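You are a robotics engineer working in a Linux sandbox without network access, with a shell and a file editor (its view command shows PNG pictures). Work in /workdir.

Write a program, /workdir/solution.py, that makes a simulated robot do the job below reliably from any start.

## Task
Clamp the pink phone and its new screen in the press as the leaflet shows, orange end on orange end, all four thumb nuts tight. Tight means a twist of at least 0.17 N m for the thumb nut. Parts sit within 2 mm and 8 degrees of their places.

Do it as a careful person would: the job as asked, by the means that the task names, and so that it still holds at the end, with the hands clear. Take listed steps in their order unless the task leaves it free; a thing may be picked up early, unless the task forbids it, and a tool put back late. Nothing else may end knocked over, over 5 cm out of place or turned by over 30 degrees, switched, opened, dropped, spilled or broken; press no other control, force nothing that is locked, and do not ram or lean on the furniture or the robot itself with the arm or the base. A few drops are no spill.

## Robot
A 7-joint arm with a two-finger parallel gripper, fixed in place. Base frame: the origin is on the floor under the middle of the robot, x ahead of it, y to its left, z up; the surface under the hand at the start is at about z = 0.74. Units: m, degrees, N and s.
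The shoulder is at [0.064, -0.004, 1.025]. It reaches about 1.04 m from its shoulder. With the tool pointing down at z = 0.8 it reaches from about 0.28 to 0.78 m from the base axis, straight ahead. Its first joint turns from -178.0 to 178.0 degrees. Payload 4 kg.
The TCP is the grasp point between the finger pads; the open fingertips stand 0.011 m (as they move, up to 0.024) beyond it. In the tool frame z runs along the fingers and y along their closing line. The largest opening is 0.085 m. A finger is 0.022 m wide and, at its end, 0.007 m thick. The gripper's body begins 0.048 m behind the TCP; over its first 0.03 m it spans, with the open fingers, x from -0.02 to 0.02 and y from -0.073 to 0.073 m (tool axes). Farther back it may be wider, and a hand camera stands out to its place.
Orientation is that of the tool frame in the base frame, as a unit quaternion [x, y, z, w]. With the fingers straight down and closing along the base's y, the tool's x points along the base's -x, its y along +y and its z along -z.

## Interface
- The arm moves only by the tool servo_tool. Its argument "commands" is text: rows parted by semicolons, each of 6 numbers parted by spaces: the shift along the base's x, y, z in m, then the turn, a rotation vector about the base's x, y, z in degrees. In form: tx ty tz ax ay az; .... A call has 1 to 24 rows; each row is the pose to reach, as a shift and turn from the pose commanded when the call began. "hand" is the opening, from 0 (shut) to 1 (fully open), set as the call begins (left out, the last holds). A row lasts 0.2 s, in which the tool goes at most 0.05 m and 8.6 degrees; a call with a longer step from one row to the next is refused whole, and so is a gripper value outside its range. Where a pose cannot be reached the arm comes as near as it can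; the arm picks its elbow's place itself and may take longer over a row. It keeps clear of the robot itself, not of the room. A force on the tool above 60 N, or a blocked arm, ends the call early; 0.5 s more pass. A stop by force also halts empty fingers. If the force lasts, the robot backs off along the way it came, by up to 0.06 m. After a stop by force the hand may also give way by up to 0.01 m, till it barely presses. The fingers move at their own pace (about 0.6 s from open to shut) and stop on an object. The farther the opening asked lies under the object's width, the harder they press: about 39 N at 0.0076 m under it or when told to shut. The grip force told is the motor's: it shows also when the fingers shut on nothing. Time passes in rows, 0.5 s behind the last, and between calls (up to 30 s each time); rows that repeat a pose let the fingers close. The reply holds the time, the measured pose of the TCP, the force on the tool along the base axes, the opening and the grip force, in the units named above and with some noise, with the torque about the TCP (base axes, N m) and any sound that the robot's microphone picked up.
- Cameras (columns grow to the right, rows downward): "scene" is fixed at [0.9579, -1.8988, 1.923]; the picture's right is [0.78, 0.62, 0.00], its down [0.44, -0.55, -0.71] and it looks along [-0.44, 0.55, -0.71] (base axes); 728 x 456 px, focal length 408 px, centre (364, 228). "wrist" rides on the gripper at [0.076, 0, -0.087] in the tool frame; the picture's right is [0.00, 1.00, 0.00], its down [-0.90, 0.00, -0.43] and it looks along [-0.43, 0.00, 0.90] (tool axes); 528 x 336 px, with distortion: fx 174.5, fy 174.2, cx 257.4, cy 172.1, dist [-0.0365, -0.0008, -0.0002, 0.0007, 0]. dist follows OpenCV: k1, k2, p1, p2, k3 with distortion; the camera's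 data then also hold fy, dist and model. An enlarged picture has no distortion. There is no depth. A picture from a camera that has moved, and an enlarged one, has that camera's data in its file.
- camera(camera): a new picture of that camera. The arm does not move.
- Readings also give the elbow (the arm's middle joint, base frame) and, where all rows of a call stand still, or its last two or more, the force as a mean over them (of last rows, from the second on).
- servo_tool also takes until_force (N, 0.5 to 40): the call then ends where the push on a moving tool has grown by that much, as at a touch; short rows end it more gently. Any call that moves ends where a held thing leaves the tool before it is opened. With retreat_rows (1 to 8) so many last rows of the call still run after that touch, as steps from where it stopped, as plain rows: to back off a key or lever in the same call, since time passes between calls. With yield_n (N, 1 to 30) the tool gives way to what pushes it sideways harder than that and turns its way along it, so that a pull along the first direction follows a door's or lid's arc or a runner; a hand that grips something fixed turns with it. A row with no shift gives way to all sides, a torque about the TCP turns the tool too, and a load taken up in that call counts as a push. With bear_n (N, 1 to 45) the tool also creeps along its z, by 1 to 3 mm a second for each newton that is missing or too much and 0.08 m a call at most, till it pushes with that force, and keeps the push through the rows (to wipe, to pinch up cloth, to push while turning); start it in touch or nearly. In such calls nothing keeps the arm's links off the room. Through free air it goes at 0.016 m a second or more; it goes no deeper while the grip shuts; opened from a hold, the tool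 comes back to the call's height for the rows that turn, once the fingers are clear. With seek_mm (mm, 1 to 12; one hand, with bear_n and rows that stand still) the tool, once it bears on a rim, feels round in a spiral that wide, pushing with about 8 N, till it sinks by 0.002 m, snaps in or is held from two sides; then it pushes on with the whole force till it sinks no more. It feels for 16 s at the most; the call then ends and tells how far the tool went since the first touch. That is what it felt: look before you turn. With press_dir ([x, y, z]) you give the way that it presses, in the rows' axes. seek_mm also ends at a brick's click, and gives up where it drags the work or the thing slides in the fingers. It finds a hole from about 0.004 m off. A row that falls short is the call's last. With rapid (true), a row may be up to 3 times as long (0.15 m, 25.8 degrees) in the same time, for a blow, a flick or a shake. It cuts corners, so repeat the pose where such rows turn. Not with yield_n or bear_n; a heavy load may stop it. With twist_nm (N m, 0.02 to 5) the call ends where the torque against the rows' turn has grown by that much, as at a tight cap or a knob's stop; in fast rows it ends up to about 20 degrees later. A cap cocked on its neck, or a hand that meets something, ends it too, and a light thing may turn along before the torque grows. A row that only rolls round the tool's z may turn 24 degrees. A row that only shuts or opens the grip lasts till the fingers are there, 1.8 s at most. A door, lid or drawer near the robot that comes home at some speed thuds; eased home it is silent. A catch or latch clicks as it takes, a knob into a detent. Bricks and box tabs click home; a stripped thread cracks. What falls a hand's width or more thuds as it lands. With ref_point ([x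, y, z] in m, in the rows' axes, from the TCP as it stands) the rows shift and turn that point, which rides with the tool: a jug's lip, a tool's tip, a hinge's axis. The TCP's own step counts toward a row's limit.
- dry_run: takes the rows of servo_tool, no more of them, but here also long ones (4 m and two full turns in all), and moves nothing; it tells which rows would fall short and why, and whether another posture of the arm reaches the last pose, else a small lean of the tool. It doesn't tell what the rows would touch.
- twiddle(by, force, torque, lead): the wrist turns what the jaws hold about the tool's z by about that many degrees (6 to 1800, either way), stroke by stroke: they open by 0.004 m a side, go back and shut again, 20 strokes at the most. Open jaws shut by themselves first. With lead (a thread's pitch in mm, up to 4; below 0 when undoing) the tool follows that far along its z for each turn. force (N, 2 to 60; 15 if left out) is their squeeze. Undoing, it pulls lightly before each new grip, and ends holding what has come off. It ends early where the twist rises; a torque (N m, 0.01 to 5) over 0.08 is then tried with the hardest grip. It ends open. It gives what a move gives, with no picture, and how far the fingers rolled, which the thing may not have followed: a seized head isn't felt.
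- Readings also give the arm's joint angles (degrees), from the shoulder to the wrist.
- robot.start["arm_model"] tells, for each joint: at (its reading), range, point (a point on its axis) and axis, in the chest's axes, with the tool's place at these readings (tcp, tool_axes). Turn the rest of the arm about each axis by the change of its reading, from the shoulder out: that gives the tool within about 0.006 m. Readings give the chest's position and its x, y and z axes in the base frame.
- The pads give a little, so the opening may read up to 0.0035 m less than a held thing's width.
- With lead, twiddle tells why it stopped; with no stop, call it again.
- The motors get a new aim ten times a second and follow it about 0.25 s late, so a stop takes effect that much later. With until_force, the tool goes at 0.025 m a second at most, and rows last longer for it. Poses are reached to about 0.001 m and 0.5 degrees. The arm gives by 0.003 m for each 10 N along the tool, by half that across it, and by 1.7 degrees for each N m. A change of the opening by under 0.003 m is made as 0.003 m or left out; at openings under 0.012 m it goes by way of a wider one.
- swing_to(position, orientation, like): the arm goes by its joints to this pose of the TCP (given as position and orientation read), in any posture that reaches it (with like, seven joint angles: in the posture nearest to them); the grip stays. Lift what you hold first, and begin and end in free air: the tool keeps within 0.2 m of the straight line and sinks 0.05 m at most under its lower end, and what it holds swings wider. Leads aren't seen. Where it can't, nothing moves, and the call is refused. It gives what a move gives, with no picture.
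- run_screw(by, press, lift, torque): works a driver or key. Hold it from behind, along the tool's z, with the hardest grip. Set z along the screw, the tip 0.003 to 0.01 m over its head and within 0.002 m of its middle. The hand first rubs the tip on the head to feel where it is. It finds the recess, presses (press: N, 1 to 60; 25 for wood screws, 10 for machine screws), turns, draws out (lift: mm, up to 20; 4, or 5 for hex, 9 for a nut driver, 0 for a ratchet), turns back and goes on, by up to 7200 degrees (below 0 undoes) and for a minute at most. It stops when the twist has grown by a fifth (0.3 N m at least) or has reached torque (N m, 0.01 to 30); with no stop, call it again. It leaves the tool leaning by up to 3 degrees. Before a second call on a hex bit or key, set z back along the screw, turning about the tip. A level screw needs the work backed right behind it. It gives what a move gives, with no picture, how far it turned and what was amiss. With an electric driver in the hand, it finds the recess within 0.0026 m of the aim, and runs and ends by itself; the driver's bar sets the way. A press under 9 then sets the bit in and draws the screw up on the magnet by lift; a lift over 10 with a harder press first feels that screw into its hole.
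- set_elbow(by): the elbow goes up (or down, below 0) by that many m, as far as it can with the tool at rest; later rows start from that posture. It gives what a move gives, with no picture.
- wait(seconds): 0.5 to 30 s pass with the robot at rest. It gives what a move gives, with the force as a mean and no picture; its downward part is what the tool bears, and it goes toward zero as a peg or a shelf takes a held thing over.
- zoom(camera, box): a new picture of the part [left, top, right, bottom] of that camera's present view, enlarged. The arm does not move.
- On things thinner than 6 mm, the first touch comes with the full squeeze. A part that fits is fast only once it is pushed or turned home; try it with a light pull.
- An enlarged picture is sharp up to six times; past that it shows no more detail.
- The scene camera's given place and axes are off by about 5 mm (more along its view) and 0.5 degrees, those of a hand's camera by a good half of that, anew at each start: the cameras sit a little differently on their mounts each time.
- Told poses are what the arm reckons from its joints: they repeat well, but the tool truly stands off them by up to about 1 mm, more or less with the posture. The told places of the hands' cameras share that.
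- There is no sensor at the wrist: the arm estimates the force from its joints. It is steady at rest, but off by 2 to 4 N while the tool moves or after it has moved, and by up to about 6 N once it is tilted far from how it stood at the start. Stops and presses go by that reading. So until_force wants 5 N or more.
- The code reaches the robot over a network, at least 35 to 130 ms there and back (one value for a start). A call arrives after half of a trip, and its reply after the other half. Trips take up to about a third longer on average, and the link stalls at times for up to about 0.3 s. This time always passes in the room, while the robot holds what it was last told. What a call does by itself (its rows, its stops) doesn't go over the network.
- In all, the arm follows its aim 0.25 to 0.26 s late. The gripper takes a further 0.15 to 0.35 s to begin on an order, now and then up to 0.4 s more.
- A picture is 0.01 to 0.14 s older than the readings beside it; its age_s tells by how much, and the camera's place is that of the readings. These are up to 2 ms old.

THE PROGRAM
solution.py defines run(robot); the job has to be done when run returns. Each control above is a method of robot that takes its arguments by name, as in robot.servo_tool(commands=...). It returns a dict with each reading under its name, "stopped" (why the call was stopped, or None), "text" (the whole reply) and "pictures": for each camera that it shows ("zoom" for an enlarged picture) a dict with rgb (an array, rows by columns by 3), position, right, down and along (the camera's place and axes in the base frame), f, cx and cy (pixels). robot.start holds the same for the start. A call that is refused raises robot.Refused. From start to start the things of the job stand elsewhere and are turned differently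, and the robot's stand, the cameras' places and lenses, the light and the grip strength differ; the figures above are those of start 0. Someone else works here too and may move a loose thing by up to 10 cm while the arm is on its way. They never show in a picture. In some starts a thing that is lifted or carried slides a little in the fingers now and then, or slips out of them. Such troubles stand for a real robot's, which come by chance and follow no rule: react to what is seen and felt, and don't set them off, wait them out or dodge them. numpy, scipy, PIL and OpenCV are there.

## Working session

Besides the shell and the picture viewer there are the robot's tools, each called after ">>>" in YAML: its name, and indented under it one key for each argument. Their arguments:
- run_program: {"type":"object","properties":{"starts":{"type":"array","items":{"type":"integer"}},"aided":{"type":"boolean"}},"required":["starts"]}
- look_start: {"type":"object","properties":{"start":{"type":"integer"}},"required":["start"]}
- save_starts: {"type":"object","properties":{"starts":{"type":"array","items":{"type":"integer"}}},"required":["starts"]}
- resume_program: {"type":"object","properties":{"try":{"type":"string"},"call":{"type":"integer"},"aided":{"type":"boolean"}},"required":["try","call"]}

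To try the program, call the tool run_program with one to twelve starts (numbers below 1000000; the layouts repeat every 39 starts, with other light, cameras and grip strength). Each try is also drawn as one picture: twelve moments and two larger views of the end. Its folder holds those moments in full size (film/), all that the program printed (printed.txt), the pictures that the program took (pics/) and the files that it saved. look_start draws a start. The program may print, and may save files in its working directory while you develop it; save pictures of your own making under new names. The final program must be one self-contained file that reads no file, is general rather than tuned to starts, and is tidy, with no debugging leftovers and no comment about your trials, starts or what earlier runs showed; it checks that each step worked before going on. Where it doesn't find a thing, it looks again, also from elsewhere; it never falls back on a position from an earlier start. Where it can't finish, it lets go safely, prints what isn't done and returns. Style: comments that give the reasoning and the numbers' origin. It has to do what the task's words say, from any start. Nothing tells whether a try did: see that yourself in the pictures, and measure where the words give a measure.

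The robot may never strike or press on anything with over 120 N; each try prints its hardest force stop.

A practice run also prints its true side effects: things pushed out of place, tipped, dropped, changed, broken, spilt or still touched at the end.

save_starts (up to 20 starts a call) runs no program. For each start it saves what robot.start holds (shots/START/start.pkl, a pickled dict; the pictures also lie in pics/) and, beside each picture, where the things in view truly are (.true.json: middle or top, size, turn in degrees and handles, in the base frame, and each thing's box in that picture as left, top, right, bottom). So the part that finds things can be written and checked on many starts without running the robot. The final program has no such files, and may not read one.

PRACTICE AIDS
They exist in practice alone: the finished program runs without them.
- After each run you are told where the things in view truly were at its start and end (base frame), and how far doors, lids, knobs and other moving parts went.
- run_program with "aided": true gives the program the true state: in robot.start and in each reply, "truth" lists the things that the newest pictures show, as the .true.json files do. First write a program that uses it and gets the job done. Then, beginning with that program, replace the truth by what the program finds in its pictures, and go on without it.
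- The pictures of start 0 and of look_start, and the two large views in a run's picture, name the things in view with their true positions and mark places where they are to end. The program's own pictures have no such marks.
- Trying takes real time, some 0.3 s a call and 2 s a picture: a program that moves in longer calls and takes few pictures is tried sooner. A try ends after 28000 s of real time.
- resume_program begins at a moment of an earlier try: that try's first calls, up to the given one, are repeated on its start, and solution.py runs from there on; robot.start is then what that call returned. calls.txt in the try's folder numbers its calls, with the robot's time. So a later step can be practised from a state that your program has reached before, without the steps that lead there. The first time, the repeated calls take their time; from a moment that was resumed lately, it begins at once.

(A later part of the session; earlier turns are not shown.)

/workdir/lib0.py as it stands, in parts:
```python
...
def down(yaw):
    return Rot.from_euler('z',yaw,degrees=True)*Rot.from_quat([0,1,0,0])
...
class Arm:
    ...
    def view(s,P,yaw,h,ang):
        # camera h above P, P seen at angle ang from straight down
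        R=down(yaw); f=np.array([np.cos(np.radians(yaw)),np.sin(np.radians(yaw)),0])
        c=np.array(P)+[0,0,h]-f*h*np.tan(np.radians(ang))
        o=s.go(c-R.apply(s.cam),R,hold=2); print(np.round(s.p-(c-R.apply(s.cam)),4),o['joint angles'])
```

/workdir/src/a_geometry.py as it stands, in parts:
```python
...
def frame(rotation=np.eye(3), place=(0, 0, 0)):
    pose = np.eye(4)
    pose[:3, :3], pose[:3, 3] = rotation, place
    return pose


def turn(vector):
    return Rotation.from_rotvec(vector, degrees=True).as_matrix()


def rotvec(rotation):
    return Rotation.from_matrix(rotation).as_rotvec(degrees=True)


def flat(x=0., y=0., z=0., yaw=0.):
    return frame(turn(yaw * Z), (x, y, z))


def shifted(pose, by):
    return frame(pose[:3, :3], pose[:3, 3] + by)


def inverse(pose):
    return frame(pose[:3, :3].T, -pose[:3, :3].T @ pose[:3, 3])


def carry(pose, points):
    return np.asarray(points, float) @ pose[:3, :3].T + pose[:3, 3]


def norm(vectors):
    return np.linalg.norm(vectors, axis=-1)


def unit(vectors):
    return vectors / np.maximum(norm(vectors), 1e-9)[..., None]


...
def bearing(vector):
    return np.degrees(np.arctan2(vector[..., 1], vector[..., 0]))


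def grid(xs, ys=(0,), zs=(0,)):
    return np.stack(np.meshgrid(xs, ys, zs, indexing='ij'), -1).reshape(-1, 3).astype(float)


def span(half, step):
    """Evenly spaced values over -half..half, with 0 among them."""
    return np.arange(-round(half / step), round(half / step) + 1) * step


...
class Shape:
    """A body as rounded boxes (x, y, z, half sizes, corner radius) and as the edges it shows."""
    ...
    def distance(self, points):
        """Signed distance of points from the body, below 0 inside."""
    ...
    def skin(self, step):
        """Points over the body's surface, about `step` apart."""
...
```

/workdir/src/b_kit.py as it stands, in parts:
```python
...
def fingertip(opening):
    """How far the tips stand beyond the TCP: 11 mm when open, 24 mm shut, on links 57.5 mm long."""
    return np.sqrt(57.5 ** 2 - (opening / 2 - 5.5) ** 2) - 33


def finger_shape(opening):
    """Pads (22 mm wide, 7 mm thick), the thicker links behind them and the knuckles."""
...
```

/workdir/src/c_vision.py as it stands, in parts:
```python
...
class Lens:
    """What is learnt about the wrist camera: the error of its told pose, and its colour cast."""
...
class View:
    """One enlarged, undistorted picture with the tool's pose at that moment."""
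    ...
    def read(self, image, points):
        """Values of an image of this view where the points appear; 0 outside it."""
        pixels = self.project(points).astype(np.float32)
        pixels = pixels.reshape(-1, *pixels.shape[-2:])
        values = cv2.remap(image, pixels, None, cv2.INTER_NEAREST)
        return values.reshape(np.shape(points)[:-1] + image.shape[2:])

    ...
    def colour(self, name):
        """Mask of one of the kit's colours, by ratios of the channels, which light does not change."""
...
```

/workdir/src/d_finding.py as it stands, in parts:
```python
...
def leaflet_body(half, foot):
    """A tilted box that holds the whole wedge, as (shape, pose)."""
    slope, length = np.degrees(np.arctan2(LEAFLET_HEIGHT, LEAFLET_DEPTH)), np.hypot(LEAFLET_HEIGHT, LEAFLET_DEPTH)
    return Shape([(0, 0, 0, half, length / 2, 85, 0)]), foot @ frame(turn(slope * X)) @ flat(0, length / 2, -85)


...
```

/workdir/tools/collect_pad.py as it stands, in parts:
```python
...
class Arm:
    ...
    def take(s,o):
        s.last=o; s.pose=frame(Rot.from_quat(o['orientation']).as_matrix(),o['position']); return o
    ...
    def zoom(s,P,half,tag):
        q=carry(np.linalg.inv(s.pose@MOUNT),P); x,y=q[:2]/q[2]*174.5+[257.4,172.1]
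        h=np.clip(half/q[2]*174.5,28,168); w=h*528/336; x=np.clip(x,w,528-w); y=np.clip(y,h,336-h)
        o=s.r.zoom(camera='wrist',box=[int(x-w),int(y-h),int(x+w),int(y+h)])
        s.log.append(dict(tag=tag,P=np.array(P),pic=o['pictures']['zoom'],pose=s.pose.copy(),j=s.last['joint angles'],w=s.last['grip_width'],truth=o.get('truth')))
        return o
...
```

```bash
cd /workdir && cat > src/e_arm.py <<'E'


# ---------------------------------------------------------------- the arm
# Lengths are those of the arm's model; the camera's mount is as its data give it.

SHOULDER = np.array([60., 0., 1025.])
UPPER_ARM, FOREARM, WRIST_TO_TCP, FULL_OPENING = 420.8, 314.3, 309.5, 85.
MOUNT = frame(np.array([[0, 1, 0], [-.9026, 0, -.4305], [-.4305, 0, .9026]]).T, (76, 0, -87))
DOWN = np.diag([-1., 1., -1.])


class Mishap(Exception):
    """A step went wrong, and can be tried afresh."""


class Unfinished(Exception):
    """The job cannot go on."""


def wrist(poses):
    """From the shoulder to the wrist."""
    return poses[..., :3, 3] - WRIST_TO_TCP * poses[..., :3, 2] - SHOULDER


def attitude(heading, lean=np.zeros(3)):
    """The tool pointing down with the camera behind it as seen along `heading`, then leant."""
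    return turn(lean) @ turn(heading * Z) @ DOWN


def split(pose):
    """Heading and lean of a tool pose, the heading counted so that it never passes the last joint's stop."""
    lean = unit(np.cross(Z, -pose[:3, 2])) * arc(-pose[2, 2])
    side = bearing(wrist(pose))
    return side + (bearing(turn(-lean) @ -pose[:3, 0]) - side) % 360, lean


def line(start, goal, step=45.):
    """Poses on the straight way to the goal, within the 50 mm and 8.6 degrees that a row may take."""
    (heading, lean), (last_heading, last_lean) = split(start), split(goal)
    shift = goal[:3, 3] - start[:3, 3]
    count = 1 + int(max(norm(shift) / step, (abs(last_heading - heading) + norm(last_lean - lean)) / 8))
    return [frame(attitude(heading + t * (last_heading - heading), lean + t * (last_lean - lean)), start[:3, 3] + t * shift)
            for t in np.arange(1, count + 1) / count]


def forearm(poses):
    """The forearm's direction with the elbow straight above the line from shoulder to wrist."""
    stretch, out = norm(wrist(poses))[..., None], unit(wrist(poses))
    cosine = np.clip((FOREARM ** 2 + stretch ** 2 - UPPER_ARM ** 2) / (2 * FOREARM * stretch), -1, 1)
    return out * cosine - unit(Z - out * out[..., 2:]) * np.sqrt(1 - cosine ** 2)


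def strain(poses):
    """A cost for the arm's posture: near 0 where it is easy, 10 at the limits and infinite beyond.

    The elbow's range allows a stretch of 243 to 735 mm, the wrist bends by 117 degrees and rolls by
    175; the limits here leave room for an elbow that is not quite upright.
    """
    stretch, left = norm(wrist(poses)), unit(np.cross(Z, wrist(poses)))
    along, fingers = forearm(poses), poses[..., :3, 2]
    hinge = np.cross(along, fingers)
    hinge = unit(hinge * np.sign((hinge * left).sum(-1))[..., None] + .1 * left)
    roll, bend = arc(-(hinge * poses[..., :3, 1]).sum(-1)), arc((along * fingers).sum(-1))
    excess = np.max([(stretch - 700) / 26, (300 - stretch) / 35, (roll - 120) / 38, (bend - 98) / 12], axis=0)
    return np.where(excess < 1, 10 * np.maximum(excess, 0) ** 2 + roll / 90, np.inf)


class Arm:
    """The robot's controls in mm and poses. Rows count from the measured pose, so errors do not add up."""

    def __init__(self, robot):
        self.robot, self.lens = robot, Lens()
        self.note(robot.start)

    def note(self, reply):
        """Takes in a reply and returns why the call was stopped, if it was."""
        self.reply = reply
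        self.pose = frame(Rotation.from_quat(reply['orientation']).as_matrix(), np.multiply(reply['position'], 1000))
        self.opening, self.squeeze = 1000 * reply['grip_width'], reply['gripper_force']
        return reply['stopped']

    def follow(self, poses, **options):
        rows = [np.r_[(pose[:3, 3] - self.pose[:3, 3]) / 1000, rotvec(pose[:3, :3] @ self.pose[:3, :3].T)] for pose in poses]
        commands = ';'.join(' '.join(f'{value:.5f}' for value in row) for row in rows)
        return self.note(self.robot.servo_tool(commands=commands, **options))

    def move(self, *goals, **options):
        """Goes through free air, 20 rows to a call so that no call turns by 180 degrees."""
        goals = list(goals)
        while goals:
            rows = []
            while goals and len(rows) < 20:
                rows += line(rows[-1] if rows else self.pose, goals[0])
                if len(rows) <= 20:
                    goals.pop(0)
            rows = rows[:20]
            stopped = self.follow(rows + rows[-1:] * (not goals), **options)
            if stopped:
                raise Mishap(stopped)
            if norm(rows[-1][:3, 3] - self.pose[:3, 3]) > (25 if goals else 4):
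                raise Mishap('the arm fell short')

    def feel(self, goal, force=7, slow=np.inf, pace=1.2, **options):
        """Goes straight to the goal or to a touch; returns how far short it ended, along the way.

        The last `slow` mm go at `pace` mm a row. A stop acts 0.25 s late and the arm gives
        3 mm for 10 N, so 1.2 mm a row adds some 5 N to the touch.
        """
        way = goal[:3, 3] - self.pose[:3, 3]
        near = shifted(goal, -unit(way) * min(slow, norm(way)))
        rows = line(self.pose, near, 20)
        rows += line(near, goal, max(pace, min(slow, norm(way)) / (23 - len(rows))))
        self.follow(rows, until_force=force, **options)
        return (goal[:3, 3] - self.pose[:3, 3]) @ unit(way)

    def grip(self, opening):
        self.follow([self.pose], hand=np.clip(opening / FULL_OPENING, 0, 1))

    def swing(self, goal):
        """Goes by the joints into the posture with the elbow up and the forearm unrolled."""
        side = bearing(wrist(goal))
        like = [side, 20, 0, 80, 0, 80, split(goal)[0] - side - 180]
        self.note(self.robot.swing_to(position=(goal[:3, 3] / 1000).tolist(), like=[float(angle) for angle in like],
                                      orientation=Rotation.from_matrix(goal[:3, :3]).as_quat().tolist()))

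    def raise_elbow(self):
        """The elbow wanders sideways on long ways, which eats up the wrist's range."""
        highest = (SHOULDER + wrist(self.pose) - FOREARM * forearm(self.pose))[2]
        sag = highest - 1000 * self.reply['elbow'][2]
        if sag > 15:
            self.note(self.robot.set_elbow(by=float(sag / 1000)))

    def look(self, point, half):
        """An enlarged picture that shows `half` mm and more round the point (6 times at most: no more detail)."""
        local = carry(inverse(self.pose @ MOUNT), point)
        reach = np.clip(half / local[2] * 174.5, 28, 168) * np.array([528 / 336, 1])
        middle = np.clip(local[:2] / local[2] * 174.5 + (257.4, 172.1), reach, (528, 336) - reach)
        reply = self.robot.zoom(camera='wrist', box=[round(edge) for edge in np.r_[middle - reach, middle + reach]])
        return View(reply['pictures']['zoom'], self.pose, self.opening, self.lens)
E
cat > src/f_bench.py <<'E'


# ---------------------------------------------------------------- planning

PLAY = 9.  # the fingers come down and let go this much wider than the part
HOVER = 55.  # how far back along its axis the tool stands for the last look before a grasp
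RESTAGE = 70.  # cost of having to put a part down and take it anew, in degrees of lean


class Part:
    def __init__(self, kind, pose, likeness=1., tumbled=False):
        self.kind, self.pose, self.likeness, self.tumbled = kind, pose, likeness, tumbled

    @property
    def place(self):
        return self.pose[:3, 3]


class Seat:
    """Where a part belongs on the press, and over how many mm of its way down it is guided."""

    def __init__(self, kind, x, y, bottom, yaw, guided):
        self.kind, self.pose, self.guided = kind, flat(x, y, bottom + kind.size[2] / 2, yaw), guided


def cheapest(costs, extra):
    """The least of costs[k] + extra(k) and its k. The dear `extra` is worked out only while it can still win."""
    least, choice = np.inf, None
    for k in np.argsort(costs):
        if costs[k] > least - 1 or np.isinf(costs[k]):
            break
        total = costs[k] + extra(k)
        if total < least:
            least, choice = total, k
    return least, choice


def closeness(gap):
    """A cost for passing something by this gap: slight from 6 mm on, as places are good to 1 or 2 mm."""
    return 60 * np.exp(-gap / 2) if gap > .5 else np.inf


@lru_cache(None)
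def hand_points(opening):
    fingers = finger_shape(opening).boxes
    return np.vstack([Shape(fingers[[0, 1, 2, 4, 5, 6]]).skin(6), Shape(fingers[[3, 7]]).skin(15), HAND_BODY])


@lru_cache(None)
def grasps(kind):
    """Ways to take a part: the tool's poses in its frame as it comes and once the pads have squared
    the part up, and the cost of each. The closing line lies across the part, never through its hole."""
    width = kind.size[1]
    yaws = (0, 180) if kind.long else range(0, 360, 90 if kind.spin else 15)
    pitches = span(30, 5) if kind.long else np.r_[span(20, 5), 30:331:10][np.r_[span(20, 5), 30:331:10] != 340]
    shifts = (0, -12, 12, -24, 24) if kind.long else (0,)
    lifts = (0, 1.5, 3) if kind.long else np.arange(0, kind.size[2] / 2 - kind.bite + 1.6, 2)
    rolls = span(12, 4) if kind.long else span(20, 10)
    coming, squared, costs = [], [], []
    for yaw, pitch, roll in grid(yaws, pitches, rolls):
        square, rolled = (turn(yaw * Z) @ turn(pitch * Y) @ turn(angle * X) @ DOWN for angle in (0, roll))
        for shift, lift, _ in grid(shifts, lifts):
            back = fingertip(width) - (kind.size[2] / 2 - kind.bite - lift)
            coming.append(frame(rolled, shift * X - back * rolled[:, 2]))
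            squared.append(frame(square, shift * X - back * square[:, 2]))
            costs.append(arc(-square[2, 2]) * (1 if kind is not BUFFER else 0) + min(arc(square[2, 2]), arc(-square[2, 2])) * (kind is BUFFER)
                         + 2 * abs(roll) + abs(shift) / 2 + lift * (30 / kind.size[2]))
    return np.array(coming), np.array(squared), np.array(costs)


class Bench:
    """What is known to lie where, and the poses and ways that keep the hand clear of it."""

    def __init__(self, press):
        self.press, self.loose, self.seated = press, [], []
        # Till they are seen, leaflets are taken to stand all along the back, nearer than any can.
        self.leaflets = [(900, press @ flat(0, 135, -BASE_HEIGHT))]
        self.mats = np.empty((0, 3))  # plain, free places on the green boards

    @property
    def table(self):
        return self.press[2, 3] - BASE_HEIGHT

    def built(self):
        """The press and the parts on it, as (shape, pose)."""
        return [(PRESS, self.press)] + [(seat.kind.shape, self.press @ seat.pose) for seat in self.seated]

    def gap(self, points, but=None):
        """The least distance of the points from anything that stands on the bench (15 mm at most)."""
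        solids = self.built() + [(part.kind.shape, part.pose) for part in self.loose if part is not but]
        points, least = np.reshape(points, (-1, 3)), 15.
        for half, foot in self.leaflets:
            shape, pose = leaflet_body(half, foot)
            least = min(least, shape.distance(carry(inverse(pose), points)).min() - 5)
        points = points[points[:, 2] < self.table + 100]
        for shape, pose in solids:
            near = points[norm(points - pose[:3, 3]) < shape.radius + least]
            if len(near):
                least = min(least, shape.distance(carry(inverse(pose), near)).min())
        return least

    def hand_cost(self, tool, opening, but=None):
        """The cost of how near the hand comes to things on its way along its axis to this pose."""
        points = hand_points(round(opening))
        return closeness(self.gap([carry(tool @ flat(z=-back), points) for back in (0, 20, HOVER)], but))

    def route(self, start, goal, points):
        """The lowest clear way for a hand with these points: up, across (round a leaflet if need be), down.

        A thing that slips out falls the less far. 36 mm clear a block that lies on a board.
        """
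        needed = min(9, self.gap(carry(start, points)), self.gap(carry(goal, points))) - .5
        back = self.press[:3, 1]
        for floor in self.table + np.array([36, 52, 74, 100, 140, 200, 290]):
            first, last = (shifted(end, Z * max(0, floor - carry(end, points)[:, 2].min())) for end in (start, goal))
            detour = [shifted(end, -back * max(0, (end[:3, 3] - self.press[:3, 3]) @ back)) for end in (first, last)]
            for corners in ([first, last], [first, *detour, last]):
                poses = [pose for ends in zip(corners, corners[1:]) for pose in line(*ends, 12)]
                if norm(wrist(np.array(poses))).max() < 734 and all(
                        self.gap([carry(pose, points) for pose in poses[k:k + 6]]) > needed for k in range(0, len(poses), 6)):
                    return corners + [goal]
        raise Mishap('no clear way')

    def vantage(self, point, distance, slant, now, heading=None):
        """A pose from which the camera sees the point `slant` degrees inward of the fingers' direction."""
        side = bearing(point - SHOULDER)
        outward = np.cross(turn(side * Z) @ X, Z)
        poses, costs = [], []
        for way in side + 180 + span(135, 15) if heading is None else [heading]:
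            for lean in range(-20, 56, 5):
                rotation = attitude(way, lean * outward)
                ray = rotation @ turn(-slant * Y) @ Z
                for farther in (1, 1.25, 1.5):
                    poses.append(frame(rotation, point - farther * distance * ray - rotation @ MOUNT[:3, 3]))
                    costs.append(arc(-ray[2]) + abs(lean) / 3 + 60 * (farther - 1) + arc(-turn(way * Z)[:, 0] @ now[:3, 0]) / 20)

        def blocked(k):
            sight = np.linspace(point + 20 * Z, (poses[k] @ MOUNT)[:3, 3], 30)[4:]
            return closeness(self.gap(np.vstack([carry(poses[k], hand_points(60)), sight[sight[:, 2] > self.table + 75]])) - 4)

        _, k = cheapest(costs + strain(np.array(poses)), blocked)
        if k is None:
            raise Mishap('no place to look from')
        return poses[k]

    def seating(self, seats, grasp, now=None):
        """The best (cost, seat, tool pose) for a part that the tool holds at `grasp`, its pose in the part's frame."""
        kind = seats[0].kind
        if kind is NUT and (arc(-grasp[2, 2]) > 4 or norm((grasp @ flat(z=20))[:2, 3]) > 1.5):
            return np.inf, None, None  # it is to be turned about the tool's axis
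        turns = [flat(yaw=yaw) for yaw in range(0, 360, kind.spin or 15)]
        options = [(seat, self.press @ seat.pose @ way @ grasp) for seat in seats for way in turns]
        tools = np.array([tool for _, tool in options])
        lean = arc(-tools[:, 2, 2])
        costs = np.where(lean < 32, strain(tools), np.inf)
        if now is not None:
            costs += arc(tools[:, :3, 0] @ now[:3, 0]) / 10
        cost, k = cheapest(costs, lambda k: self.hand_cost(tools[k], kind.size[1] + PLAY) / 4)
        return (cost, *options[k]) if k is not None else (cost, None, None)

    def ground_cost(self, tool, width, view):
        """The cost of fingertips that reach into the table or a board, or come down where the picture is not plain."""
        opening = width + PLAY
        tips = carry(tool, np.vstack([grid(span(12, 3), side * (gap / 2 + np.array([0, 4, 8.5])), [fingertip(gap)])
                                      for side in (1, -1) for gap in (width + 3, opening)]))
        under = np.c_[tips[:, :2], np.full(len(tips), self.table + BOARD_HEIGHT)]
        depth = (self.table + BOARD_HEIGHT * view.read(view.colour('green'), under) - tips[:, 2]).max()
        if carry(tool, hand_points(round(opening)))[:, 2].min() < self.table - 1:
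            return np.inf
        return 25 * max(0, depth + .8) + 60 * (view.read(view.clutter(), under) > 0).mean()

    def grasping(self, part, seats, view, now):
        """The best way to take the part, as the tool's pose and its pose in the part's frame once it holds."""
        coming, squared, costs = grasps(part.kind)
        tools, width = part.pose @ coming, part.kind.size[1]
        lean = arc(-tools[:, 2, 2])
        costs = np.where(lean < 56, costs + lean / 4 + arc(tools[:, :3, 0] @ now[:3, 0]) / 30, np.inf)
        costs += np.maximum(strain(tools), strain(tools @ flat(z=-HOVER)))

        def extra(k):
            cost = self.ground_cost(tools[k], width, view)
            if cost < np.inf:
                cost += self.hand_cost(tools[k], width + PLAY, part)
            return cost + min(self.seating(seats, squared[k])[0], RESTAGE) if cost < np.inf else cost

        _, k = cheapest(costs, extra)
        if k is None:
            raise Mishap(f'no way to take the {part.kind.name}')
        return tools[k], squared[k]
E
```

```text
(no output)
```

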